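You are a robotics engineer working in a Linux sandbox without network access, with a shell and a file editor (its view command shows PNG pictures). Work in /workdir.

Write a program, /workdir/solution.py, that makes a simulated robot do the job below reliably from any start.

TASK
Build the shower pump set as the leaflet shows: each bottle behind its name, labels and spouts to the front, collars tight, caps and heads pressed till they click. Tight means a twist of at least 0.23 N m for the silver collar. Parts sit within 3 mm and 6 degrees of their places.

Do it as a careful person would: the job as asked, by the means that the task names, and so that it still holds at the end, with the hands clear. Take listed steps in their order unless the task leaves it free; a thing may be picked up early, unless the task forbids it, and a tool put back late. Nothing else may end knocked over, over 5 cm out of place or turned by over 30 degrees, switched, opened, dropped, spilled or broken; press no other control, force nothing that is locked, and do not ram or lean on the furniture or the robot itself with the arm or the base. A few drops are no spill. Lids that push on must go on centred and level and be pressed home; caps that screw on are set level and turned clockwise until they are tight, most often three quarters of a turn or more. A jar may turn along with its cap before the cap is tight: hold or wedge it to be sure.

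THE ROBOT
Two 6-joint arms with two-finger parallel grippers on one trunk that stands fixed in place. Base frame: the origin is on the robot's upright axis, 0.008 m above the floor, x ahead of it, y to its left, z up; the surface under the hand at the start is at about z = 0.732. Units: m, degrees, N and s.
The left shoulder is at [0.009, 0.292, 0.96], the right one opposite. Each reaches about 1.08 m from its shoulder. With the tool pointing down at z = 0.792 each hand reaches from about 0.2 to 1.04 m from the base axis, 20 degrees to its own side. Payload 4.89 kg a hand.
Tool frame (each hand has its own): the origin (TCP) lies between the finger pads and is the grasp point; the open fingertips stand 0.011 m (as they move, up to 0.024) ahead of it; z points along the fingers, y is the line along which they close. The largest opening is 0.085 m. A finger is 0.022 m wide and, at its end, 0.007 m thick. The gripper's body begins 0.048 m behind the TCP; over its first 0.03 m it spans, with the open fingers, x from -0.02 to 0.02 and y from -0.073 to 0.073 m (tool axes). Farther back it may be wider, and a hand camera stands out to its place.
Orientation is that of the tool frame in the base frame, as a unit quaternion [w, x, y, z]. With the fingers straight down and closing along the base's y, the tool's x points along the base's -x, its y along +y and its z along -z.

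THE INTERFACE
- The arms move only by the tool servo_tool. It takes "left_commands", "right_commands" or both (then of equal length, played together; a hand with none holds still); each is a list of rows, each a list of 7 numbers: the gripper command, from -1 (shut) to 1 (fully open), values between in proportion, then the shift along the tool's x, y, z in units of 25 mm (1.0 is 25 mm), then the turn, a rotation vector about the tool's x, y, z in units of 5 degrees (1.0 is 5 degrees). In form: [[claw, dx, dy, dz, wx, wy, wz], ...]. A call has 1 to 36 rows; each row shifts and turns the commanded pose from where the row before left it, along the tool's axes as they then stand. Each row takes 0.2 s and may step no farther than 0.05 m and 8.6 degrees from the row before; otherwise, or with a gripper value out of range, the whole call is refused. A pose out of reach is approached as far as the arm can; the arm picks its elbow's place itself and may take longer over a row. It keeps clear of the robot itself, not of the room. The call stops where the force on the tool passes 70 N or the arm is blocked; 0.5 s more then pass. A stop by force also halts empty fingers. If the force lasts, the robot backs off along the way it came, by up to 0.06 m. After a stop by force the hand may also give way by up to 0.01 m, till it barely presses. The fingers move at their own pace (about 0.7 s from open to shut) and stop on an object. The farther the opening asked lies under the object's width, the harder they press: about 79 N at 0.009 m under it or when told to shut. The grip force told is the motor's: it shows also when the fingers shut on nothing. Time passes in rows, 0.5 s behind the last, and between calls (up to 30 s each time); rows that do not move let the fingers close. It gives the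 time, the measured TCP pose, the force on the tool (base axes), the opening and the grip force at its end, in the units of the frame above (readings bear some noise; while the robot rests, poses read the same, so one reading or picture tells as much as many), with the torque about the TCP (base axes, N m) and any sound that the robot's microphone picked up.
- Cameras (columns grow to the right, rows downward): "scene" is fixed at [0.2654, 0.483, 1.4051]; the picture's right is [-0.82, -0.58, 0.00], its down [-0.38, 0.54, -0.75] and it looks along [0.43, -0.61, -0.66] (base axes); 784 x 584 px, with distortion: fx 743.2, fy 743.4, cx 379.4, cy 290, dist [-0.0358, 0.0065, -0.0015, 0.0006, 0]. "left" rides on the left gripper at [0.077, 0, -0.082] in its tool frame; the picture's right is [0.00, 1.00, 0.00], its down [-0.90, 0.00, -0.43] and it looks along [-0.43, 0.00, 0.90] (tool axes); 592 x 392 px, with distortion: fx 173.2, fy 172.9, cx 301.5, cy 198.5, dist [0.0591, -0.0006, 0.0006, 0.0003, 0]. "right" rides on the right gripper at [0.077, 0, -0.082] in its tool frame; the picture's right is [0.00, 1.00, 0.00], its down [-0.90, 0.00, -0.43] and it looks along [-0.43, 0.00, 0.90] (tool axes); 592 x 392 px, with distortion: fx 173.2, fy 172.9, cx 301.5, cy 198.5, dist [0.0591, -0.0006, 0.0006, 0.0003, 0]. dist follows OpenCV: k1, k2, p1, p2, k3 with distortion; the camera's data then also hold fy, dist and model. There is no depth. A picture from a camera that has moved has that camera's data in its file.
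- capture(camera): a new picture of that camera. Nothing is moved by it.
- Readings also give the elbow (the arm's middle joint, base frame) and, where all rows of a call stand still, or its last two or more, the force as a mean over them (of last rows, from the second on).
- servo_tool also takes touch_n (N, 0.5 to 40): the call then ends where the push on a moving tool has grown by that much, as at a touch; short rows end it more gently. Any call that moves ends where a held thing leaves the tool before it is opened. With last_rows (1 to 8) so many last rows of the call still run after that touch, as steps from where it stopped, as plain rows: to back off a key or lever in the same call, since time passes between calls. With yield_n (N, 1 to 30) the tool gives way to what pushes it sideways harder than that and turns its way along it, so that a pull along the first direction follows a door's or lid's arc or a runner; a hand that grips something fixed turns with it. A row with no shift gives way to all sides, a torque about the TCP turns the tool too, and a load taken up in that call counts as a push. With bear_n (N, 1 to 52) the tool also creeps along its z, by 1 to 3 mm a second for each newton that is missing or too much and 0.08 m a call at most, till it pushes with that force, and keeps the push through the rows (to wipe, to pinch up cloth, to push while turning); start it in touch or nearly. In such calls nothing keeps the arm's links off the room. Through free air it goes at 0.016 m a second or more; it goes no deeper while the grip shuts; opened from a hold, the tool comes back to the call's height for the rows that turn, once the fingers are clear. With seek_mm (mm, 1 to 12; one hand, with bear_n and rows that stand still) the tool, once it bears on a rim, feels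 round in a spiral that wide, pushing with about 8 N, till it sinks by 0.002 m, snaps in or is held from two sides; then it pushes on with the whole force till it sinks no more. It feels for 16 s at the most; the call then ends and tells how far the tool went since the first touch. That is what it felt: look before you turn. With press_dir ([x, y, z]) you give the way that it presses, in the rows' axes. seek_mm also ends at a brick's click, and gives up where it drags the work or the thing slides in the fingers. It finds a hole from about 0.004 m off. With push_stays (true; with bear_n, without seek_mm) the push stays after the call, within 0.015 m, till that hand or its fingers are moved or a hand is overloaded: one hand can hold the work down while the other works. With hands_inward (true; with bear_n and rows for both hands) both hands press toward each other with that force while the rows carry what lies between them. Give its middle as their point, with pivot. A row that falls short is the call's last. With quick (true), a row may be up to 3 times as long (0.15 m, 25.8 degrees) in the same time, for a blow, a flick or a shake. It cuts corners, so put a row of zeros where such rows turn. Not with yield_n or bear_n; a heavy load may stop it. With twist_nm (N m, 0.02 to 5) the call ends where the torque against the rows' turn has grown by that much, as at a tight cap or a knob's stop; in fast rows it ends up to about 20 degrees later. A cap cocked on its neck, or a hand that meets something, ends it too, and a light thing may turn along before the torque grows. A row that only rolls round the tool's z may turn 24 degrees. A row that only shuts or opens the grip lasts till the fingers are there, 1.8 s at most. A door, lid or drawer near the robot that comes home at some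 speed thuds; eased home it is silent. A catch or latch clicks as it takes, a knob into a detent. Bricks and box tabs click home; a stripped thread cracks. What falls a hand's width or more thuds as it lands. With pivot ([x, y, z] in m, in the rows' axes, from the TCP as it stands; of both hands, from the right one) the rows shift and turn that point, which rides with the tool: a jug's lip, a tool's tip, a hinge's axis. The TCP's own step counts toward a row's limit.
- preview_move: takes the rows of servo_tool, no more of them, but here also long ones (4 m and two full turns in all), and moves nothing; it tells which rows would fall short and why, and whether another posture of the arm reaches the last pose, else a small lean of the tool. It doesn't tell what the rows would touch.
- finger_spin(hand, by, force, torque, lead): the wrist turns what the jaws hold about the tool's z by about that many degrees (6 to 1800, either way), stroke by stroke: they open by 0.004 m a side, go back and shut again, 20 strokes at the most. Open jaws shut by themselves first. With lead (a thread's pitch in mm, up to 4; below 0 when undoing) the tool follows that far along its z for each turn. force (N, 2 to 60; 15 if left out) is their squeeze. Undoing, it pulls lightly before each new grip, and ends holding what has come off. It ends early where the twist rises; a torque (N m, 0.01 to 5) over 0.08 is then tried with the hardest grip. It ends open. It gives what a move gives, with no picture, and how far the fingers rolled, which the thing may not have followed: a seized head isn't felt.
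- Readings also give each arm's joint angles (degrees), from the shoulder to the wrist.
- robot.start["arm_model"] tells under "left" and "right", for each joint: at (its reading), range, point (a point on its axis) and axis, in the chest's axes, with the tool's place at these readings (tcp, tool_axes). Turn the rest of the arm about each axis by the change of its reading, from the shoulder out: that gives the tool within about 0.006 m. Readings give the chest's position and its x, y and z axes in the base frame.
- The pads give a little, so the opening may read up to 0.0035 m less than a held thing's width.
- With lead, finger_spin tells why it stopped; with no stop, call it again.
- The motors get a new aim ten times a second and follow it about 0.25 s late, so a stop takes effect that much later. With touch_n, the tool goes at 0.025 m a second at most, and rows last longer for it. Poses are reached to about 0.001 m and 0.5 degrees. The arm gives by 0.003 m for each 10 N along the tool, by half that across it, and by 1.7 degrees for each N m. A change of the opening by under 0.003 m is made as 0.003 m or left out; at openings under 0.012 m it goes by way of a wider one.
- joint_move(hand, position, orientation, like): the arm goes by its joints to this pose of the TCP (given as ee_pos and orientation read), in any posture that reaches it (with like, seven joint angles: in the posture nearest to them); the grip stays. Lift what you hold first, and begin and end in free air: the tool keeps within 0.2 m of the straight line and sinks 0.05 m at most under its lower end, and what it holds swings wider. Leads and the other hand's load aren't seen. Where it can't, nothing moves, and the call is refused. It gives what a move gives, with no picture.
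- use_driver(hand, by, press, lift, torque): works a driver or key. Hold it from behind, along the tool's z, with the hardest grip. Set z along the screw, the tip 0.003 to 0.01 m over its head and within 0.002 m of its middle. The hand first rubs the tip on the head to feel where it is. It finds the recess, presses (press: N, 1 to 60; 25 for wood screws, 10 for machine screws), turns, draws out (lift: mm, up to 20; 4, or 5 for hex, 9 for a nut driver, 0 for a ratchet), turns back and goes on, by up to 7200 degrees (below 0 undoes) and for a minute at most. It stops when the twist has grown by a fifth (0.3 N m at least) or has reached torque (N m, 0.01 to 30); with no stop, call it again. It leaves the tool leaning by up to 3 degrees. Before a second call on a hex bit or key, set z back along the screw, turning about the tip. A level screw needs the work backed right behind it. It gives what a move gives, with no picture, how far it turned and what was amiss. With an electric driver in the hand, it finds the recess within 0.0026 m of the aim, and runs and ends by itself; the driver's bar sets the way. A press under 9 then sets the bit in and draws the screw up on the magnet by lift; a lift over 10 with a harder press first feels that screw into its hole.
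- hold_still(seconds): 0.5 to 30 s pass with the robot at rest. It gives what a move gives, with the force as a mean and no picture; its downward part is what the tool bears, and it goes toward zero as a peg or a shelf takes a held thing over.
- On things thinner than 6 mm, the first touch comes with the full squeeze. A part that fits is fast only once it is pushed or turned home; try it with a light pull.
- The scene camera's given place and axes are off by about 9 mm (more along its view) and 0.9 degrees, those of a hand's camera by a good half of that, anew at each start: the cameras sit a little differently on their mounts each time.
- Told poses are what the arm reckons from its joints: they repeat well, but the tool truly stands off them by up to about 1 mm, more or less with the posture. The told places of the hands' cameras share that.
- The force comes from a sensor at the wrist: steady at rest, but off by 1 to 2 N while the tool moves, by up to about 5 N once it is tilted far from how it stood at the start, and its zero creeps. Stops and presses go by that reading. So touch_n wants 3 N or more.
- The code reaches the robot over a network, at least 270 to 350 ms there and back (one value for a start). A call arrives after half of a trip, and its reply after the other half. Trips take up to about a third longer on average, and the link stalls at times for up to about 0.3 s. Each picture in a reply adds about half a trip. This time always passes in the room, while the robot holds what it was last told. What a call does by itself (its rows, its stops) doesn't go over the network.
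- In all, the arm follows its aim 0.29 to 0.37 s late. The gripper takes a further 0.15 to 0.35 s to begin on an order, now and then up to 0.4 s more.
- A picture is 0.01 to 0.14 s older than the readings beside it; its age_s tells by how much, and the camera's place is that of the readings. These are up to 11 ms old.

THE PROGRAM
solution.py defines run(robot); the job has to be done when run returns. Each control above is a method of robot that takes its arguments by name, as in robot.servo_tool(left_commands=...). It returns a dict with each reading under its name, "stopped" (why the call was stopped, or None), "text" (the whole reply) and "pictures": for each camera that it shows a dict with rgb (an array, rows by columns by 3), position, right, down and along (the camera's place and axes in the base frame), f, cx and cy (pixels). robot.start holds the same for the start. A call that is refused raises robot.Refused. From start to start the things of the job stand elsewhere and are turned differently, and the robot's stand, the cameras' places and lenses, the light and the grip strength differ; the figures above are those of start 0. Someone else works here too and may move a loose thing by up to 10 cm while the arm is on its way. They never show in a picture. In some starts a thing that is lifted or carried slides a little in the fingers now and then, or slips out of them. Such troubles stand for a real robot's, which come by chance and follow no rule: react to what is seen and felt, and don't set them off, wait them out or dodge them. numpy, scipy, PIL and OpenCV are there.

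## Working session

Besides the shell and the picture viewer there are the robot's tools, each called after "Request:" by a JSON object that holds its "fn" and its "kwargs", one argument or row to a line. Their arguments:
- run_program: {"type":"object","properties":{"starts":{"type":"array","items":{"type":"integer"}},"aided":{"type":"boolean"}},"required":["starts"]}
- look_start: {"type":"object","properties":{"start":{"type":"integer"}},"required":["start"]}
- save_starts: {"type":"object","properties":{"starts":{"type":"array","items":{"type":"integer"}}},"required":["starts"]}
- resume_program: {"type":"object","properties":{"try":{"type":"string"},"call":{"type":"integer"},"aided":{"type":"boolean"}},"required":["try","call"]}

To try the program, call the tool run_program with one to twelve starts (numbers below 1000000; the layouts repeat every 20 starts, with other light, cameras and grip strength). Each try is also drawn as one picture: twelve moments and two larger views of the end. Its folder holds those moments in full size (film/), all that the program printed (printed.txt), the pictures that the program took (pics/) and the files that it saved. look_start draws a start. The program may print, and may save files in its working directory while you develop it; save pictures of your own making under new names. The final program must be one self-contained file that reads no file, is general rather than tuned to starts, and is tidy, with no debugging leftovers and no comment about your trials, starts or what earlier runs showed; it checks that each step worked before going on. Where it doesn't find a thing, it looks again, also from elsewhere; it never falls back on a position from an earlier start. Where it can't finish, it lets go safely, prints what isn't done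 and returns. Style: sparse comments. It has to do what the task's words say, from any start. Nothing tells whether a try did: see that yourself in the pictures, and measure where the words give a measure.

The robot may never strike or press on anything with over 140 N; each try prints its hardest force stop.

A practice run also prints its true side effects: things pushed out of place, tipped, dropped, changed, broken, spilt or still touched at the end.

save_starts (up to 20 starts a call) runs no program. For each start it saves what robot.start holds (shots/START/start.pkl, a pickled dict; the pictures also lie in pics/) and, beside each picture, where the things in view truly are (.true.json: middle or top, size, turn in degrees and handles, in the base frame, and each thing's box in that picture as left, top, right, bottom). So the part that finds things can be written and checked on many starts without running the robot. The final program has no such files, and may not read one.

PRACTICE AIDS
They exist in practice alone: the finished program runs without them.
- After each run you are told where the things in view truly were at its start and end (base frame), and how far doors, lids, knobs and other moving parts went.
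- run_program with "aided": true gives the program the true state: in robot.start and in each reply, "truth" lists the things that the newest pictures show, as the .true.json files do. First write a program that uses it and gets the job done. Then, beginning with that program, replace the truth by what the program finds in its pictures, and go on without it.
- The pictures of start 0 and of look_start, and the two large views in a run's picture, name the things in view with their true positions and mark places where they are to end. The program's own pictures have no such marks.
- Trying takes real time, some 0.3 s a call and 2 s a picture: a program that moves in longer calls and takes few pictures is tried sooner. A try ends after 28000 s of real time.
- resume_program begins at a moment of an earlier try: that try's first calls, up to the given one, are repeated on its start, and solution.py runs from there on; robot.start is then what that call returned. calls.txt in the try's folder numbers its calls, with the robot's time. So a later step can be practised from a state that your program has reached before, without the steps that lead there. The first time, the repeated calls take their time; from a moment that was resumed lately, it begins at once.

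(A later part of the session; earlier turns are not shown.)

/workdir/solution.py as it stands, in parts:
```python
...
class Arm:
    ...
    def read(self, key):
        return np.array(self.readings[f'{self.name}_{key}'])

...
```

View /workdir/pics/ends.png

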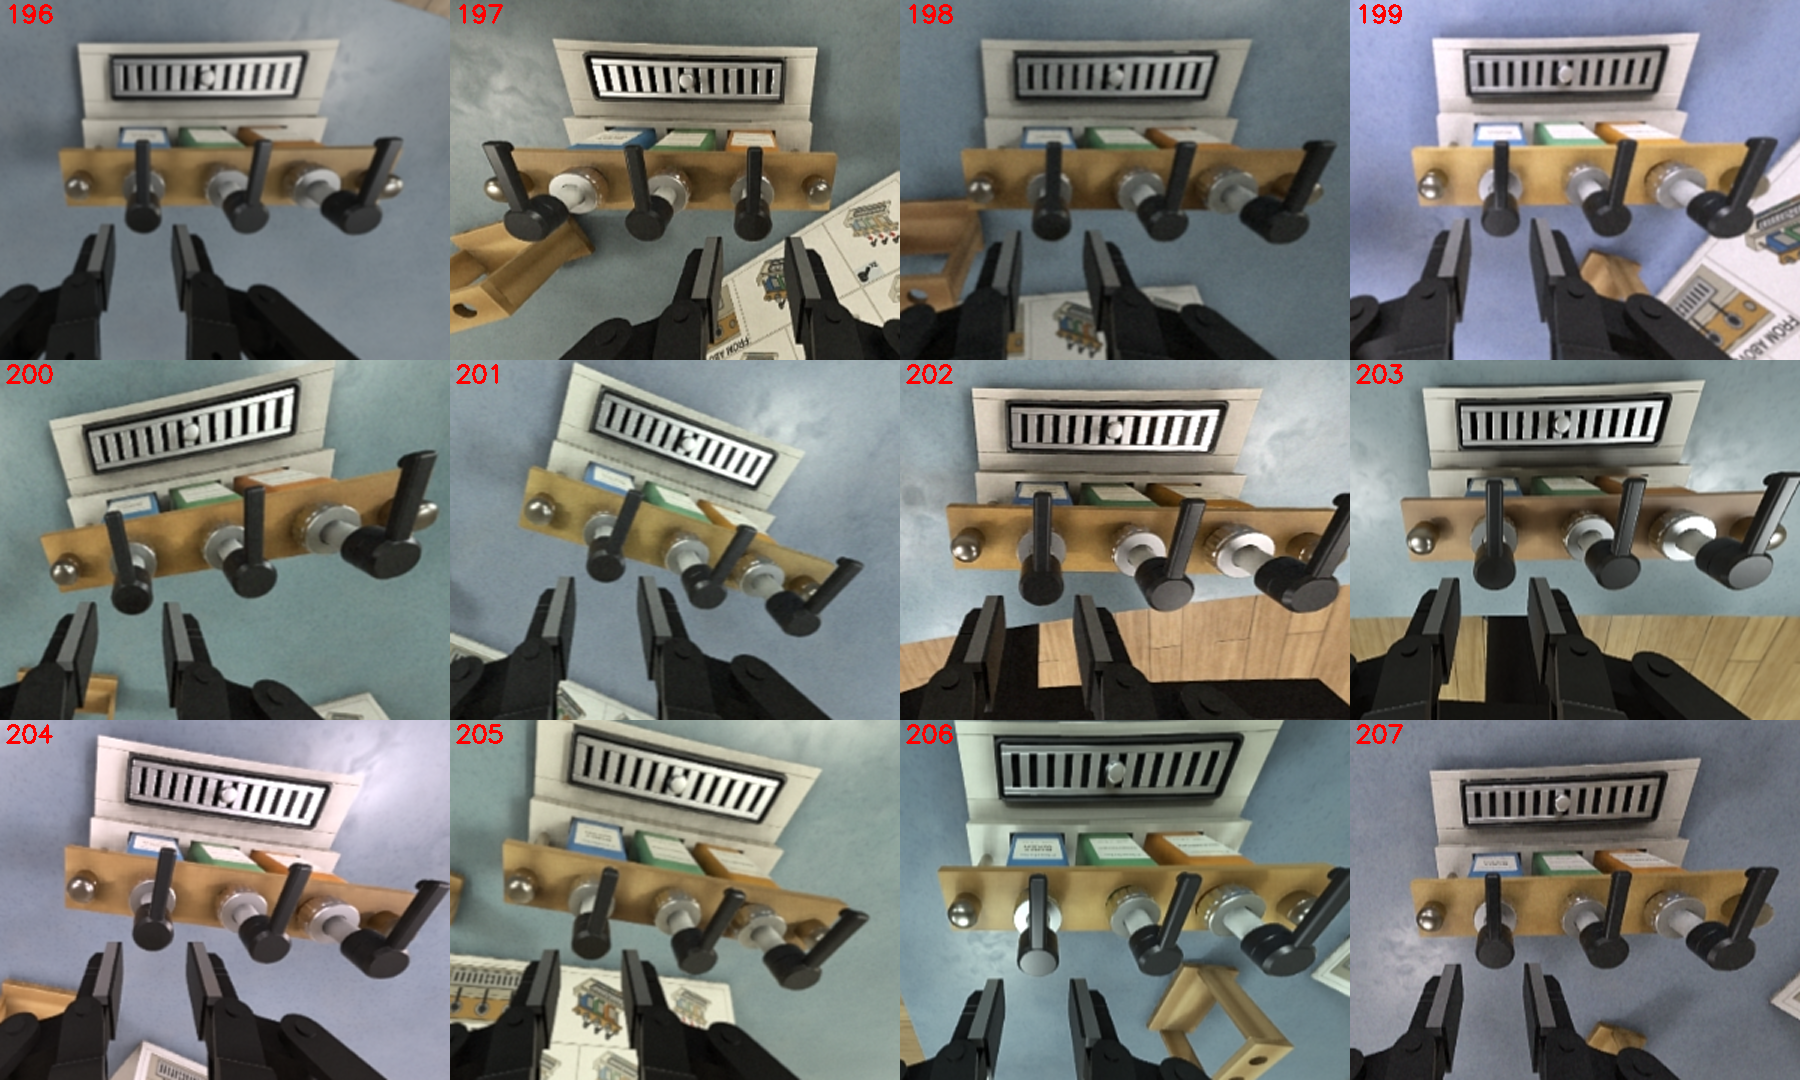

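Request:
{"fn": "run_program", "kwargs": {
  "starts": [203,197],
  "aided": true
}}

```text
start 203: the program ran to its end; ended at 1324 s after 528 calls; force stops 2, the hardest at 71 N; side effects: none; picture: runs/054_start203/film.png
truly, at the start (base frame, m): pump stand middle [0.847, 0.115, 0.817], turned 96.0 degrees; black drip tray middle [0.535, 0.153, 0.755], turned 28.0 degrees; drip grate middle [0.592, -0.009, 0.758], turned -111.0 degrees; shampoo refill bottle middle [0.835, 0.487, 0.811], turned -96.0 degrees; white pump middle [0.882, -0.094, 0.84], turned -95.0 degrees; conditioner refill bottle middle [0.816, 0.297, 0.811], turned -139.0 degrees; white pump middle [0.878, -0.141, 0.84], turned -95.0 degrees; body wash refill bottle middle [0.808, 0.388, 0.811], turned 134.0 degrees; white pump middle [0.874, -0.188, 0.84], turned -95.0 degrees; bamboo top plate middle [0.577, 0.403, 0.751], turned 99.0 degrees; silver collar middle [0.707, 0.248, 0.754], turned -76.0 degrees; black pump head middle [0.73, 0.036, 0.756], turned -65.0 degrees; silver collar middle [0.663, 0.317, 0.754], turned -88.0 degrees; black pump head middle [0.746, -0.047, 0.756], turned -121.0 degrees; silver collar middle [0.694, 0.458, 0.754], turned -63.0 degrees; black pump head middle [0.677, -0.176, 0.756], turned -81.0 degrees
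truly, at the end (base frame, m): pump stand middle [0.589, 0.05, 0.817], turned 96.0 degrees; black drip tray middle [0.627, 0.054, 0.769], turned -83.0 degrees; drip grate middle [0.628, 0.054, 0.777], turned 97.0 degrees; shampoo refill bottle middle [0.561, -0.019, 0.825], turned 95.0 degrees; conditioner refill bottle middle [0.555, 0.046, 0.825], turned 96.0 degrees; white pump middle [0.555, 0.046, 0.853], turned -142.0 degrees; body wash refill bottle middle [0.547, 0.111, 0.825], turned 96.0 degrees; white pump middle [0.562, -0.019, 0.853], turned -141.0 degrees; bamboo top plate middle [0.553, 0.047, 0.871], turned -84.0 degrees; silver collar middle [0.561, -0.019, 0.888], turned 7.0 degrees; black pump head middle [0.58, -0.017, 0.93], turned 96.0 degrees; silver collar middle [0.555, 0.046, 0.888], turned -18.0 degrees; black pump head middle [0.573, 0.048, 0.93], turned 97.0 degrees; silver collar middle [0.547, 0.111, 0.888], turned 1.0 degrees; black pump head middle [0.566, 0.114, 0.93], turned 96.0 degrees; post cap middle [0.541, 0.161, 0.887], turned 17.0 degrees

start 197: the program ran to its end; ended at 1156 s after 484 calls; force stops 0; side effects: none; picture: runs/054_start197/film.png
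truly, at the start (base frame, m): pump stand middle [0.724, -0.067, 0.811], turned -100.0 degrees; black drip tray middle [0.452, -0.178, 0.755], turned -105.0 degrees; drip grate middle [0.584, -0.12, 0.758], turned -87.0 degrees; shampoo refill bottle middle [0.74, 0.327, 0.806], turned 110.0 degrees; white pump middle [0.758, -0.261, 0.833], turned -96.0 degrees; conditioner refill bottle middle [0.789, 0.131, 0.806], turned -118.0 degrees; white pump middle [0.753, -0.304, 0.833], turned -96.0 degrees; body wash refill bottle middle [0.71, 0.182, 0.806], turned -84.0 degrees; white pump middle [0.749, -0.346, 0.833], turned -96.0 degrees; bamboo top plate middle [0.483, 0.113, 0.751], turned -110.0 degrees; silver collar middle [0.592, 0.024, 0.754], turned -86.0 degrees; black pump head middle [0.647, -0.239, 0.756], turned -87.0 degrees; silver collar middle [0.582, 0.185, 0.754], turned -81.0 degrees; black pump head middle [0.589, -0.313, 0.756], turned -107.0 degrees; silver collar middle [0.662, 0.239, 0.754], turned -84.0 degrees; black pump head middle [0.66, -0.376, 0.756], turned 131.0 degrees
truly, at the end (base frame, m): pump stand middle [0.696, -0.024, 0.811], turned -115.0 degrees; black drip tray middle [0.665, -0.01, 0.768], turned -115.0 degrees; drip grate middle [0.665, -0.01, 0.775], turned 65.0 degrees; shampoo refill bottle middle [0.75, 0.016, 0.819], turned -117.0 degrees; white pump middle [0.75, 0.017, 0.844], turned -24.0 degrees; conditioner refill bottle middle [0.727, -0.037, 0.819], turned -115.0 degrees; white pump middle [0.727, -0.038, 0.844], turned -23.0 degrees; body wash refill bottle middle [0.701, -0.091, 0.819], turned -115.0 degrees; white pump middle [0.701, -0.09, 0.844], turned 155.0 degrees; bamboo top plate middle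 [0.725, -0.038, 0.86], turned -114.0 degrees; silver collar middle [0.75, 0.016, 0.877], turned -78.0 degrees; black pump head middle [0.735, 0.023, 0.915], turned -115.0 degrees; silver collar middle [0.727, -0.037, 0.877], turned -69.0 degrees; black pump head middle [0.711, -0.031, 0.915], turned -114.0 degrees; silver collar middle [0.701, -0.091, 0.877], turned -75.0 degrees; black pump head middle [0.685, -0.083, 0.915], turned -115.0 degrees
@41 ('grate', 0) Trying again: the grate has moved.
```

```bash
cd /workdir && cp /tmp/solution_053.py solution.py; for d in runs/054_*; do echo "$(basename $d) | push $(grep PUSH $d/log.txt | awk '{printf "%s:%s:%s ", substr($2,1,1),$3,substr($4,1,1)}') | tight $(grep TIGHT $d/log.txt | awk '{printf "%s ",$2}')"; grep -v "^  fit" $d/log.txt | grep -B9 -A3 "passed its limit" | sed 's/stopped in row \([0-9]*\) ([a-z]* hand): the force on the tool/STOP\1/; s/^ *//' | cut -c1-150; done
```

```text
054_start197 | push c:25:T c:25:T h:31:F h:42:T h:29:F h:35:T h:32:T  | tight 0.45 0.42 0.37 
054_start203 | push c:32:F c:32:T c:24:F c:34:T h:26:F h:32:T h:28:F h:28:F  | tight 0.41 0.39 0.44 
#478 t1220 l grip n1 g0 -> 553.8 45.1 976.0 y-175.1 F -1.0 -0.5 0.0 T 0.02 gap 0.0/26  
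#479 t1223 l travel n8 g0 -> 553.2 45.3 993.1 y-175.1 F -0.9 -0.4 0.3 T 0.01 gap 0.0/26  
#480 t1224 l align n1 g0 -> 554.7 45.4 992.2 y-175.1 F -1.1 0.0 0.3 T 0.03 gap 0.0/27  
#481 t1225 l align n1 g0 -> 553.9 44.8 991.3 y-175.1 F -1.1 -0.1 0.5 T 0.02 gap 0.0/27  
#482 t1229 l feel n11 g0 touch_n=5 -> 554.0 44.5 970.7 y-175.1 F -1.4 -0.3 1.3 T 0.03 gap 0.0/23 STOP11 changed by as muc 
#483 t1230 l push n3 g0 -> 554.4 44.3 970.6 y-175.1 F -2.0 0.4 9.4 T 0.04 gap 0.0/23  
#484 t1232 l push n3 g0 -> 554.2 44.4 970.5 y-175.1 F -2.1 0.1 17.8 T 0.03 gap 0.0/23  
#485 t1234 l push n3 g0 -> 554.3 44.1 970.2 y-175.1 F -3.0 0.7 26.0 T 0.03 gap 0.0/23  
#486 t1235 l push n3 g0 -> 554.8 44.3 969.0 y-175.1 F -4.5 0.1 34.4 T 0.05 gap 0.0/23  
#487 t1237 l push n3 g0 -> 555.1 44.1 965.4 y-175.1 F -1.7 0.3 2.7 T 0.04 gap 0.0/26 STOP3 passed its limit a snap
release @487 left
#488 t1239 l grip n1 g31 -> 555.2 44.3 964.4 y-175.1 F -0.7 -0.2 0.5 T 0.03 gap 30.7/0  
#489 t1240 l go n2 g31 -> 555.1 44.3 985.6 y-175.1 F -0.9 -0.2 -0.6 T 0.01 gap 30.7/0  
--
OFF head -0.3 0.7 0.0 -0.1
press @516 left head 546.2 109.8 927.8 y96 t0
#517 t1298 l grip n1 g0 -> 546.4 110.1 976.3 y-174.4 F -0.9 -0.6 0.2 T 0.01 gap 0.0/26  
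#518 t1301 l travel n8 g0 -> 546.0 110.1 992.2 y-174.4 F -0.8 -0.5 -0.2 T 0.02 gap 0.0/27  
#519 t1304 l feel n12 g0 touch_n=5 -> 546.0 110.1 970.3 y-174.4 F -0.8 -0.3 2.3 T 0.04 gap 0.0/27 STOP12 changed by as muc 
#520 t1306 l push n3 g0 -> 546.2 110.0 970.2 y-174.4 F -1.8 0.3 9.9 T 0.05 gap 0.0/24  
#521 t1308 l push n3 g0 -> 546.4 110.0 970.1 y-174.4 F -2.7 0.8 18.9 T 0.04 gap 0.0/23  
#522 t1309 l push n3 g0 -> 546.2 110.1 970.0 y-174.3 F -2.5 0.0 26.9 T 0.05 gap 0.0/23  
#523 t1311 l push n3 g0 -> 546.3 109.9 969.2 y-174.3 F -4.0 0.3 35.9 T 0.06 gap 0.0/22  
#524 t1312 l push n3 g0 -> 546.6 109.6 965.3 y-174.3 F -1.3 -0.2 2.5 T 0.03 gap 0.0/26 STOP3 passed its limit a snap
release @524 left
#525 t1314 l grip n1 g31 -> 546.9 109.7 964.2 y-174.4 F -1.1 -0.4 0.6 T 0.02 gap 30.7/0  
#526 t1316 l go n2 g31 -> 546.5 109.8 985.9 y-174.4 F -0.5 -0.3 0.2 T 0.01 gap 30.7/0  
```

```bash
cd /workdir && md5sum solution.py /tmp/solution_053.py && wc solution.py && python -c "import ast;ast.parse(open('solution.py').read());print('ok')" && grep -n -i -E "truth|open\(|debug|start[0-9]|pickle|imwrite|\.save\(" solution.py | head; grep -n "#" solution.py | head -40; grep -n "print(" solution.py
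```

```text
eadbfdd27691bee258be938a0696bd6c  solution.py
eadbfdd27691bee258be938a0696bd6c  /tmp/solution_053.py
 1845 10962 91406 solution.py
ok
80:# Shapes, in mm for a set of nominal size. The front of every part is its -y side.
168:# The heights at which a part that has fallen may lie, and its ways of lying.
271:# Seeing
673:# Moving
680:SINK = 8 * MM  # the most in one row, so that a force stop comes in time
681:GIVE = 0.3 * MM  # for each newton
825:# Planning
839:# Grips by a wall or through holes, to fetch a part that lies against something.
845:# The first grip on a fallen part serves to right it, the others to fetch it out of a tight place.
859:# Cost, skew, shift and depth: the first is the proper one, the others are for want of room.
1066:# The job
1068:# Where parts go, in the leaflet's order and in mm from the stand: their heights when set on and when home,
1069:# how far above the first they meet their seat, and the turns that they may have.
1086:# For each attempt at a seat, by how many mm the aim is shifted and its corners are swung round.
1111:    # Finding things
1311:    # Handling things
1536:    # Fitting parts
1588:                # A head that neither clicks nor sinks stands on the rim of its stem.
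1762:            # What has clicked is fast, and lifting it for another attempt would lift the stand.
1823:                print(f'Trying again: {trouble}.')
1840:        print(f'Stopped: {trouble}.')
1842:        print('Not fitted:', ', '.join(f'{kind} {slot + 1}' for kind, slot in job.steps))
```

```bash
cd /workdir && ls && ls tries 2>/dev/null | tail -20; grep -n "def push" -A75 solution.py
```

```text
build.py
dev
pics
runs
shots
solution.py
src
start0
tr.py
1637:    def push(self, arm, part):
1638-        """Bears down ever harder until the part clicks or the hand has gone too far."""
1639-        seat, down = SEATS[part.kind], -UP @ arm.pose.R
1640-        idle, top, force = arm.read('contact_force')[2], arm.pose.p[2], 0
1641-        for _ in range(10):
1642-            sunk = (top - arm.pose.p[2]) / MM
1643-            on_rim = part.kind == 'head' and arm.load and force > 17 and sunk < 1
1644-            if self.clicked or on_rim or force > 56 or sunk > seat.rest - seat.home + 4:
1645-                break
1646-            arm.servo([arm.row(down * GIVE * min(59 - force, 14) / 3)] * 3)
1647-            force = arm.read('contact_force')[2] - idle
1648-        arm.servo([arm.row(-down * GIVE * force / 2)] * 2)
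1649-
1650-    def press(self, arm, part):
1651-        """Presses a part home from above, for when the fingers slide down it before it clicks."""
1652-        top = [*part.pose.p[:2], part.corners[:, 2].max() + fingertip(0)]
1653-        options = [(5 * (other is not arm) + abs(yaw) / 90, (other, upright(top, tool_yaw(arm.pose) + yaw)))
1654-                   for other in self.arms for yaw in (0, 90, -90)]
1655-        arm, tool = cheapest(options, lambda option: option[0].strain(option[1], 0.03)) or options[0][1]
1656-        arm.grip(0)
1657-        self.travel(arm, tool.raised(HEADWAY))
1658-        arm.align(tool, fingertip(0) * UP)
1659-        arm.feel(arm.pose.raised(tool.p[2] - arm.pose.p[2] - 8 * MM))
1660-        self.push(arm, part)
1661-        arm.go(arm.pose.raised(0.03))
1662-        if not self.clicked:
1663-            raise Trouble(f'the {part.kind} did not click')
1664-        return arm
1665-
1666-    def inspect(self, arm, part, seat):
1667-        """Checks that a part sits in its seat; returns how far it is turned there."""
1668-        view, swivels = self.look(arm), part.kind == 'head'
1669-        goal, slack = self.sight(view, part.kind, seat), spread(1.5, 1.5, 0.5, 0.3, 0.3, 2 * part.shows_turn)
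1670-        guesses = [level(part.pose, goal.p[2])] + [goal @ Pose(R=turn(yaw)) for yaw in range(-40, 41, 4)] * swivels
1671-        twins = [Thing(part.kind, guess, self.scale) for guess in guesses]
1672-        shown, part.pose = ranked(fit([twin], [view], self.besides([part]), slack) for twin in twins)[0]
1673-        off = goal.inverse() @ part.pose
1674-        astray = norm(off.p) > dict(tray=2, head=6).get(part.kind, 3) * MM
1675-        gone, askew = shown < SEEN - 0.12, part.shows_turn and not swivels and abs(off.yaw) > ASKEW + 1
1676-        if (gone or astray or askew) and not self.clicked:
1677-            part.lost = gone or swivels
1678-            raise Trouble(f'the {part.kind} does not sit right')
1679-        part.pose = goal @ (Pose(R=turn(off.yaw)) if part.kind in SNAPS else level(off, 0))
1680-        return off.yaw
1681-
1682-    def straighten(self, head):
1683-        """Turns a head that has clicked until its spout points to the front."""
1684-        goal = Pose(head.pose.p, self.stand.pose.R)
1685-        if abs(wrap(head.pose.yaw - goal.yaw)) < ASKEW:
1686-            return
1687-        choice = self.plan([head], lambda *_: [(0, goal)])
1688-        if choice and self.pick(*choice[:3]):
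1689-            arm, tool = choice[0], Pose(head.pose.p, goal.R) @ head.pose.inverse() @ choice[0].pose
1690-            try:
1691-                arm.servo(arm.rows(arm.leg(arm.pose, tool, 0.2)), twist_nm=0.3)
1692-            finally:
1693-                self.release(arm)
1694-            if abs(self.inspect(arm, head, self.stand.pose.inverse() @ goal)) < ASKEW:
1695-                return
1696-        raise Trouble('a spout does not point to the front')
1697-
1698-    def read_label(self, bottle):
1699-        """The turn that brings the label to the front; sides not yet seen are looked at while it may be on them."""
1700-        for yaw in QUARTERS:
1701-            if not bottle.patches[yaw] and not bottle.patches[label_turn(bottle)]:
1702-                self.look_round(bottle.to_world(-0.14 * Y @ turn(yaw)), 0.2)
1703-        return label_turn(bottle)
1704-
1705-    def parts_for(self, kind, slot):
1706-        if kind != 'bottle':
1707-            return [part for part in self.loose(kind) if self.on_stand(part, part.pose)] or self.loose(kind)
1708-        bottles = [thing for thing in self.things if thing.kind == kind]
1709-        bottles.sort(key=lambda bottle: -warmth(bottle.colour))
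1710-        names = [self.stand.patches[name] for name in range(3)]
1711-        ranks = [np.median(name) for name in names] if all(names) else [1, 0, -1]
1712-        return [bottles[sum(other > ranks[slot] for other in ranks)]]
```

Request:
{"fn": "run_program", "kwargs": {
  "starts": [208,209,210,211,212,213,214,215]
}}

```text
start 208: the program ran to its end; ended at 1082 s after 455 calls; force stops 0; side effects: none; picture: runs/055_start208/film.png
truly, at the start (base frame, m): pump stand middle [0.74, -0.079, 0.795], turned -97.0 degrees; black drip tray middle [0.55, -0.096, 0.739], turned 18.0 degrees; drip grate middle [0.42, -0.229, 0.742], turned 2.0 degrees; shampoo refill bottle middle [0.799, 0.263, 0.79], turned -80.0 degrees; white pump middle [0.747, -0.274, 0.817], turned -96.0 degrees; conditioner refill bottle middle [0.747, 0.084, 0.79], turned -6.0 degrees; white pump middle [0.743, -0.317, 0.817], turned -96.0 degrees; body wash refill bottle middle [0.83, 0.186, 0.79], turned 166.0 degrees; white pump middle [0.738, -0.36, 0.817], turned -96.0 degrees; bamboo top plate middle [0.604, 0.149, 0.735], turned -101.0 degrees; silver collar middle [0.681, 0.09, 0.738], turned -84.0 degrees; black pump head middle [0.573, -0.195, 0.74], turned -124.0 degrees; silver collar middle [0.768, 0.187, 0.738], turned -27.0 degrees; black pump head middle [0.65, -0.245, 0.74], turned -57.0 degrees; silver collar middle [0.694, 0.218, 0.738], turned 57.0 degrees; black pump head middle [0.63, -0.378, 0.74], turned -176.0 degrees
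truly, at the end (base frame, m): pump stand middle [0.44, 0.005, 0.795], turned -97.0 degrees; black drip tray middle [0.406, 0.009, 0.752], turned 83.0 degrees; drip grate middle [0.406, 0.008, 0.759], turned -97.0 degrees; shampoo refill bottle middle [0.479, 0.061, 0.803], turned -97.0 degrees; white pump middle [0.479, 0.061, 0.828], turned 167.0 degrees; conditioner refill bottle middle [0.473, 0.002, 0.803], turned -97.0 degrees; white pump middle [0.473, 0.002, 0.828], turned 172.0 degrees; body wash refill bottle middle [0.465, -0.057, 0.803], turned -97.0 degrees; white pump middle [0.465, -0.057, 0.828], turned 120.0 degrees; bamboo top plate middle [0.472, 0.002, 0.845], turned 83.0 degrees; silver collar middle [0.479, 0.061, 0.861], turned 67.0 degrees; black pump head middle [0.462, 0.063, 0.899], turned -97.0 degrees; silver collar middle [0.465, -0.057, 0.861], turned 124.0 degrees; black pump head middle [0.449, -0.055, 0.899], turned -97.0 degrees; silver collar middle [0.473, 0.002, 0.861], turned -30.0 degrees; black pump head middle [0.456, 0.004, 0.899], turned -97.0 degrees

start 209: the program ran to its end; ended at 1026 s after 421 calls; force stops 0; side effects: none; picture: runs/055_start209/film.png
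truly, at the start (base frame, m): pump stand middle [0.697, -0.04, 0.807], turned -137.0 degrees; black drip tray middle [0.497, -0.081, 0.752], turned -79.0 degrees; drip grate middle [0.419, -0.268, 0.755], turned -35.0 degrees; shampoo refill bottle middle [0.679, 0.336, 0.802], turned -178.0 degrees; white pump middle [0.769, -0.249, 0.828], turned -66.0 degrees; conditioner refill bottle middle [0.777, 0.152, 0.802], turned -69.0 degrees; white pump middle [0.786, -0.288, 0.828], turned -66.0 degrees; body wash refill bottle middle [0.695, 0.248, 0.802], turned -90.0 degrees; white pump middle [0.803, -0.326, 0.828], turned -66.0 degrees; bamboo top plate middle [0.433, 0.191, 0.748], turned -151.0 degrees; silver collar middle [0.522, 0.066, 0.751], turned -75.0 degrees; black pump head middle [0.582, -0.226, 0.753], turned -117.0 degrees; silver collar middle [0.677, 0.122, 0.751], turned -71.0 degrees; black pump head middle [0.669, -0.286, 0.753], turned -91.0 degrees; silver collar middle [0.631, 0.215, 0.751], turned -110.0 degrees; black pump head middle [0.676, -0.349, 0.753], turned -135.0 degrees
truly, at the end (base frame, m): pump stand middle [0.698, -0.04, 0.807], turned -137.0 degrees; black drip tray middle [0.675, -0.015, 0.765], turned -137.0 degrees; drip grate middle [0.675, -0.015, 0.772], turned 43.0 degrees; shampoo refill bottle middle [0.762, -0.023, 0.815], turned -138.0 degrees; white pump middle [0.762, -0.024, 0.839], turned 151.0 degrees; conditioner refill bottle middle [0.72, -0.063, 0.815], turned -139.0 degrees; white pump middle [0.72, -0.063, 0.839], turned 131.0 degrees; body wash refill bottle middle [0.678, -0.103, 0.815], turned -137.0 degrees; white pump middle [0.678, -0.103, 0.839], turned 143.0 degrees; bamboo top plate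 middle [0.719, -0.063, 0.855], turned -137.0 degrees; silver collar middle [0.72, -0.063, 0.871], turned 17.0 degrees; black pump head middle [0.751, -0.012, 0.909], turned -137.0 degrees; silver collar middle [0.762, -0.023, 0.871], turned 19.0 degrees; black pump head middle [0.667, -0.091, 0.909], turned -138.0 degrees; silver collar middle [0.678, -0.103, 0.871], turned -19.0 degrees; black pump head middle [0.709, -0.051, 0.909], turned -137.0 degrees

start 210: the program ran to its end; ended at 1102 s after 500 calls; force stops 0; side effects: none; picture: runs/055_start210/film.png
truly, at the start (base frame, m): pump stand middle [0.837, -0.095, 0.816], turned -74.0 degrees; black drip tray middle [0.566, -0.099, 0.758], turned 154.0 degrees; drip grate middle [0.642, -0.281, 0.761], turned 81.0 degrees; shampoo refill bottle middle [0.88, 0.29, 0.81], turned -107.0 degrees; white pump middle [0.847, -0.311, 0.838], turned -87.0 degrees; conditioner refill bottle middle [0.855, 0.107, 0.81], turned -98.0 degrees; white pump middle [0.85, -0.355, 0.838], turned -87.0 degrees; body wash refill bottle middle [0.82, 0.19, 0.81], turned -108.0 degrees; white pump middle [0.853, -0.399, 0.838], turned -87.0 degrees; bamboo top plate middle [0.575, 0.118, 0.754], turned -21.0 degrees; silver collar middle [0.699, 0.001, 0.757], turned 67.0 degrees; black pump head middle [0.751, -0.268, 0.759], turned -92.0 degrees; silver collar middle [0.748, 0.13, 0.757], turned -87.0 degrees; black pump head middle [0.76, -0.318, 0.759], turned -89.0 degrees; silver collar middle [0.778, 0.255, 0.757], turned -80.0 degrees; black pump head middle [0.744, -0.392, 0.759], turned -73.0 degrees
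truly, at the end (base frame, m): pump stand middle [0.575, -0.114, 0.816], turned -74.0 degrees; black drip tray middle [0.541, -0.125, 0.771], turned 106.0 degrees; drip grate middle [0.541, -0.123, 0.779], turned 106.0 degrees; shampoo refill bottle middle [0.591, -0.045, 0.824], turned -74.0 degrees; white pump middle [0.623, -0.164, 0.85], turned -163.0 degrees; conditioner refill bottle middle [0.606, -0.105, 0.824], turned -74.0 degrees; white pump middle [0.591, -0.046, 0.85], turned -155.0 degrees; body wash refill bottle middle [0.624, -0.164, 0.824], turned -75.0 degrees; white pump middle [0.607, -0.105, 0.85], turned -167.0 degrees; bamboo top plate middle [0.607, -0.105, 0.867], turned 106.0 degrees; silver collar middle [0.591, -0.045, 0.883], turned 110.0 degrees; black pump head middle [0.59, -0.109, 0.923], turned -75.0 degrees; silver collar middle [0.606, -0.105, 0.883], turned 77.0 degrees; black pump head middle [0.607, -0.169, 0.923], turned -74.0 degrees; silver collar middle [0.624, -0.164, 0.883], turned 56.0 degrees; black pump head middle [0.574, -0.05, 0.923], turned -74.0 degrees

start 211: the program ran to its end; ended at 1072 s after 443 calls; force stops 0; side effects: none; picture: runs/055_start211/film.png
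truly, at the start (base frame, m): pump stand middle [0.666, 0.028, 0.813], turned -87.0 degrees; black drip tray middle [0.793, 0.013, 0.754], turned -97.0 degrees; drip grate middle [0.47, -0.286, 0.758], turned 51.0 degrees; shampoo refill bottle middle [0.794, 0.416, 0.808], turned -58.0 degrees; white pump middle [0.729, -0.177, 0.836], turned -72.0 degrees; conditioner refill bottle middle [0.762, 0.248, 0.808], turned -61.0 degrees; white pump middle [0.743, -0.22, 0.836], turned -72.0 degrees; body wash refill bottle middle [0.683, 0.345, 0.808], turned -34.0 degrees; white pump middle [0.756, -0.263, 0.836], turned -72.0 degrees; bamboo top plate middle [0.405, 0.303, 0.751], turned 50.0 degrees; silver collar middle [0.665, 0.245, 0.754], turned -94.0 degrees; black pump head middle [0.492, -0.072, 0.756], turned -103.0 degrees; silver collar middle [0.549, 0.243, 0.754], turned -65.0 degrees; black pump head middle [0.623, -0.186, 0.756], turned -68.0 degrees; silver collar middle [0.58, 0.322, 0.754], turned -99.0 degrees; black pump head middle [0.528, -0.128, 0.756], turned -67.0 degrees
truly, at the end (base frame, m): pump stand middle [0.665, 0.028, 0.813], turned -87.0 degrees; black drip tray middle [0.629, 0.025, 0.768], turned -87.0 degrees; drip grate middle [0.63, 0.025, 0.776], turned 93.0 degrees; shampoo refill bottle middle [0.695, 0.092, 0.822], turned -87.0 degrees; white pump middle [0.695, 0.092, 0.848], turned -30.0 degrees; conditioner refill bottle middle [0.699, 0.03, 0.822], turned -87.0 degrees; white pump middle [0.699, 0.03, 0.848], turned -32.0 degrees; body wash refill bottle middle [0.702, -0.032, 0.822], turned -87.0 degrees; white pump middle [0.702, -0.032, 0.848], turned -56.0 degrees; bamboo top plate middle [0.699, 0.031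, 0.865], turned 93.0 degrees; silver collar middle [0.695, 0.092, 0.882], turned 175.0 degrees; black pump head middle [0.678, 0.091, 0.922], turned -87.0 degrees; silver collar middle [0.699, 0.03, 0.882], turned -144.0 degrees; black pump head middle [0.685, -0.033, 0.922], turned -86.0 degrees; silver collar middle [0.702, -0.032, 0.882], turned 172.0 degrees; black pump head middle [0.681, 0.029, 0.922], turned -87.0 degrees
Trying again: the hand met something on its way to the plate.

start 212: the program ran to its end; ended at 1209 s after 483 calls; force stops 0; side effects: none; picture: runs/055_start212/film.png
truly, at the start (base frame, m): pump stand middle [0.766, -0.197, 0.802], turned 75.0 degrees; black drip tray middle [0.554, -0.218, 0.745], turned 53.0 degrees; drip grate middle [0.422, -0.416, 0.748], turned 41.0 degrees; shampoo refill bottle middle [0.85, 0.079, 0.796], turned -102.0 degrees; white pump middle [0.762, -0.417, 0.823], turned -111.0 degrees; conditioner refill bottle middle [0.743, -0.015, 0.796], turned -119.0 degrees; white pump middle [0.746, -0.457, 0.823], turned -111.0 degrees; body wash refill bottle middle [0.779, 0.076, 0.796], turned -104.0 degrees; white pump middle [0.73, -0.498, 0.823], turned -111.0 degrees; bamboo top plate middle [0.513, 0.166, 0.742], turned -109.0 degrees; silver collar middle [0.665, -0.048, 0.745], turned -62.0 degrees; black pump head middle [0.565, -0.344, 0.747], turned -82.0 degrees; silver collar middle [0.657, 0.028, 0.745], turned -98.0 degrees; black pump head middle [0.645, -0.387, 0.747], turned -93.0 degrees; silver collar middle [0.65, 0.132, 0.745], turned 14.0 degrees; black pump head middle [0.615, -0.474, 0.747], turned -81.0 degrees
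truly, at the end (base frame, m): pump stand middle [0.516, -0.16, 0.802], turned 76.0 degrees; black drip tray middle [0.549, -0.169, 0.759], turned -104.0 degrees; drip grate middle [0.55, -0.168, 0.766], turned -104.0 degrees; shampoo refill bottle middle [0.47, -0.21, 0.81], turned 76.0 degrees; white pump middle [0.47, -0.21, 0.835], turned 7.0 degrees; conditioner refill bottle middle [0.484, -0.151, 0.81], turned 75.0 degrees; white pump middle [0.484, -0.152, 0.835], turned -26.0 degrees; body wash refill bottle middle [0.498, -0.094, 0.81], turned 76.0 degrees; white pump middle [0.498, -0.094, 0.835], turned -16.0 degrees; bamboo top plate middle [0.484, -0.151, 0.851], turned 76.0 degrees; silver collar middle [0.47, -0.21, 0.868], turned -136.0 degrees; black pump head middle [0.486, -0.214, 0.906], turned 76.0 degrees; silver collar middle [0.484, -0.151, 0.868], turned -171.0 degrees; black pump head middle [0.5, -0.156, 0.906], turned 75.0 degrees; silver collar middle [0.498, -0.094, 0.868], turned -72.0 degrees; black pump head middle [0.515, -0.098, 0.906], turned 75.0 degrees

start 213: the program ran to its end; ended at 1903 s after 661 calls; force stops 0; side effects: ps head1 on the floor; picture: runs/055_start213/film.png
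truly, at the start (base frame, m): pump stand middle [0.746, -0.137, 0.8], turned -84.0 degrees; black drip tray middle [0.909, -0.163, 0.745], turned 90.0 degrees; drip grate middle [0.568, -0.389, 0.748], turned -169.0 degrees; shampoo refill bottle middle [0.864, 0.2, 0.795], turned -109.0 degrees; white pump middle [0.886, -0.34, 0.822], turned -103.0 degrees; conditioner refill bottle middle [0.773, 0.058, 0.795], turned -86.0 degrees; white pump middle [0.877, -0.381, 0.822], turned -103.0 degrees; body wash refill bottle middle [0.885, 0.004, 0.795], turned -78.0 degrees; white pump middle [0.867, -0.422, 0.822], turned -103.0 degrees; bamboo top plate middle [0.521, -0.04, 0.742], turned 72.0 degrees; silver collar middle [0.709, 0.046, 0.744], turned 30.0 degrees; black pump head middle [0.687, -0.301, 0.746], turned -125.0 degrees; silver collar middle [0.622, 0.051, 0.744], turned -81.0 degrees; black pump head middle [0.717, -0.368, 0.746], turned 94.0 degrees; silver collar middle [0.589, 0.115, 0.744], turned -62.0 degrees; black pump head middle [0.765, -0.314, 0.746], turned -82.0 degrees
truly, at the end (base frame, m): pump stand middle [0.455, 0.215, 0.8], turned -99.0 degrees; black drip tray middle [0.422, 0.22, 0.758], turned 81.0 degrees; drip grate middle [0.421, 0.22, 0.765], turned 81.0 degrees; shampoo refill bottle middle [0.495, 0.267, 0.808], turned -99.0 degrees; white pump middle [0.477, 0.152, 0.833], turned 103.0 degrees; conditioner refill bottle middle [0.486, 0.209, 0.808], turned -101.0 degrees; white pump middle [0.495, 0.267, 0.833], turned -169.0 degrees; body wash refill bottle middle [0.477, 0.152, 0.808], turned -101.0 degrees; white pump middle [0.487, 0.21, 0.833], turned -72.0 degrees; bamboo top plate middle [0.486, 0.21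, 0.849], turned 81.0 degrees; silver collar middle [0.477, 0.152, 0.865], turned -11.0 degrees; silver collar middle [0.486, 0.209, 0.865], turned -122.0 degrees; black pump head middle [0.717, -0.368, 0.746], turned 94.0 degrees; silver collar middle [0.495, 0.267, 0.865], turned -166.0 degrees; black pump head middle [0.765, -0.314, 0.746], turned -82.0 degrees; post cap middle [0.503, 0.312, 0.863], turned -77.0 degrees
Trying again: the head does not sit right.
Trying again: the head was not found.
Trying again: the head was not found.
Trying again: the head was not found.
Trying again: the head was not gripped.
Trying again: the head was not gripped.
Trying again: the head was not gripped.
Stopped: the head was not found.
Not fitted: head 1, head 2, head 3

start 214: the program ran to its end; ended at 1343 s after 495 calls; force stops 0; side effects: none; picture: runs/055_start214/film.png
truly, at the start (base frame, m): pump stand middle [0.872, -0.098, 0.81], turned 63.0 degrees; black drip tray middle [0.603, -0.185, 0.755], turned 86.0 degrees; drip grate middle [0.6, -0.387, 0.758], turned 77.0 degrees; shampoo refill bottle middle [0.968, 0.242, 0.805], turned 109.0 degrees; white pump middle [0.844, -0.326, 0.831], turned -78.0 degrees; conditioner refill bottle middle [0.844, 0.088, 0.805], turned -85.0 degrees; white pump middle [0.852, -0.367, 0.831], turned -78.0 degrees; body wash refill bottle middle [0.842, 0.201, 0.805], turned -137.0 degrees; white pump middle [0.861, -0.409, 0.831], turned -78.0 degrees; bamboo top plate middle [0.658, 0.035, 0.752], turned -77.0 degrees; silver collar middle [0.781, 0.084, 0.755], turned -83.0 degrees; black pump head middle [0.686, -0.123, 0.756], turned -118.0 degrees; silver collar middle [0.714, 0.186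, 0.755], turned -102.0 degrees; black pump head middle [0.682, -0.243, 0.756], turned -69.0 degrees; silver collar middle [0.773, 0.232, 0.755], turned -119.0 degrees; black pump head middle [0.712, -0.331, 0.756], turned -61.0 degrees
truly, at the end (base frame, m): pump stand middle [0.531, -0.25, 0.81], turned 62.0 degrees; black drip tray middle [0.561, -0.265, 0.768], turned -118.0 degrees; drip grate middle [0.561, -0.265, 0.775], turned -118.0 degrees; shampoo refill bottle middle [0.476, -0.287, 0.818], turned 64.0 degrees; white pump middle [0.475, -0.286, 0.843], turned -34.0 degrees; conditioner refill bottle middle [0.503, -0.236, 0.818], turned 62.0 degrees; white pump middle [0.503, -0.236, 0.843], turned -34.0 degrees; body wash refill bottle middle [0.53, -0.184, 0.818], turned 60.0 degrees; white pump middle [0.53, -0.183, 0.843], turned -54.0 degrees; bamboo top plate middle [0.502, -0.235, 0.859], turned 63.0 degrees; silver collar middle [0.476, -0.287, 0.875], turned 28.0 degrees; black pump head middle [0.518, -0.243, 0.912], turned 62.0 degrees; silver collar middle [0.503, -0.236, 0.875], turned -87.0 degrees; black pump head middle [0.49, -0.294, 0.912], turned 62.0 degrees; silver collar middle [0.53, -0.184, 0.875], turned -108.0 degrees; black pump head middle [0.545, -0.191, 0.912], turned 62.0 degrees

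start 215: the program ran to its end; ended at 1308 s after 530 calls; force stops 0; side effects: none; picture: runs/055_start215/film.png
truly, at the start (base frame, m): pump stand middle [0.795, -0.164, 0.81], turned 79.0 degrees; black drip tray middle [0.549, -0.074, 0.748], turned 163.0 degrees; drip grate middle [0.5, -0.246, 0.752], turned 35.0 degrees; shampoo refill bottle middle [0.828, 0.204, 0.804], turned 77.0 degrees; white pump middle [0.783, -0.356, 0.834], turned -92.0 degrees; conditioner refill bottle middle [0.846, 0.022, 0.804], turned -121.0 degrees; white pump middle [0.782, -0.403, 0.834], turned -92.0 degrees; body wash refill bottle middle [0.825, 0.107, 0.804], turned -66.0 degrees; white pump middle [0.78, -0.45, 0.834], turned -92.0 degrees; bamboo top plate middle [0.461, 0.122, 0.745], turned -139.0 degrees; silver collar middle [0.724, 0.043, 0.748], turned 175.0 degrees; black pump head middle [0.636, -0.199, 0.75], turned -44.0 degrees; silver collar middle [0.622, 0.044, 0.748], turned -98.0 degrees; black pump head middle [0.686, -0.342, 0.75], turned -74.0 degrees; silver collar middle [0.624, 0.112, 0.748], turned -95.0 degrees; black pump head middle [0.533, -0.426, 0.75], turned -61.0 degrees
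truly, at the end (base frame, m): pump stand middle [0.516, -0.146, 0.81], turned 79.0 degrees; black drip tray middle [0.553, -0.152, 0.763], turned -101.0 degrees; drip grate middle [0.552, -0.154, 0.771], turned -101.0 degrees; shampoo refill bottle middle [0.468, -0.203, 0.819], turned 78.0 degrees; white pump middle [0.468, -0.203, 0.846], turned -13.0 degrees; conditioner refill bottle middle [0.481, -0.139, 0.819], turned 81.0 degrees; white pump middle [0.481, -0.139, 0.846], turned -35.0 degrees; body wash refill bottle middle [0.494, -0.075, 0.819], turned 78.0 degrees; white pump middle [0.494, -0.075, 0.846], turned 144.0 degrees; bamboo top plate middle [0.481, -0.14, 0.864], turned 79.0 degrees; silver collar middle [0.494, -0.075, 0.882], turned 28.0 degrees; black pump head middle [0.486, -0.207, 0.924], turned 79.0 degrees; silver collar middle [0.468, -0.203, 0.882], turned 70.0 degrees; black pump head middle [0.512, -0.079, 0.924], turned 79.0 degrees; silver collar middle [0.481, -0.139, 0.882], turned 128.0 degrees; black pump head middle [0.499, -0.143, 0.924], turned 79.0 degrees
```

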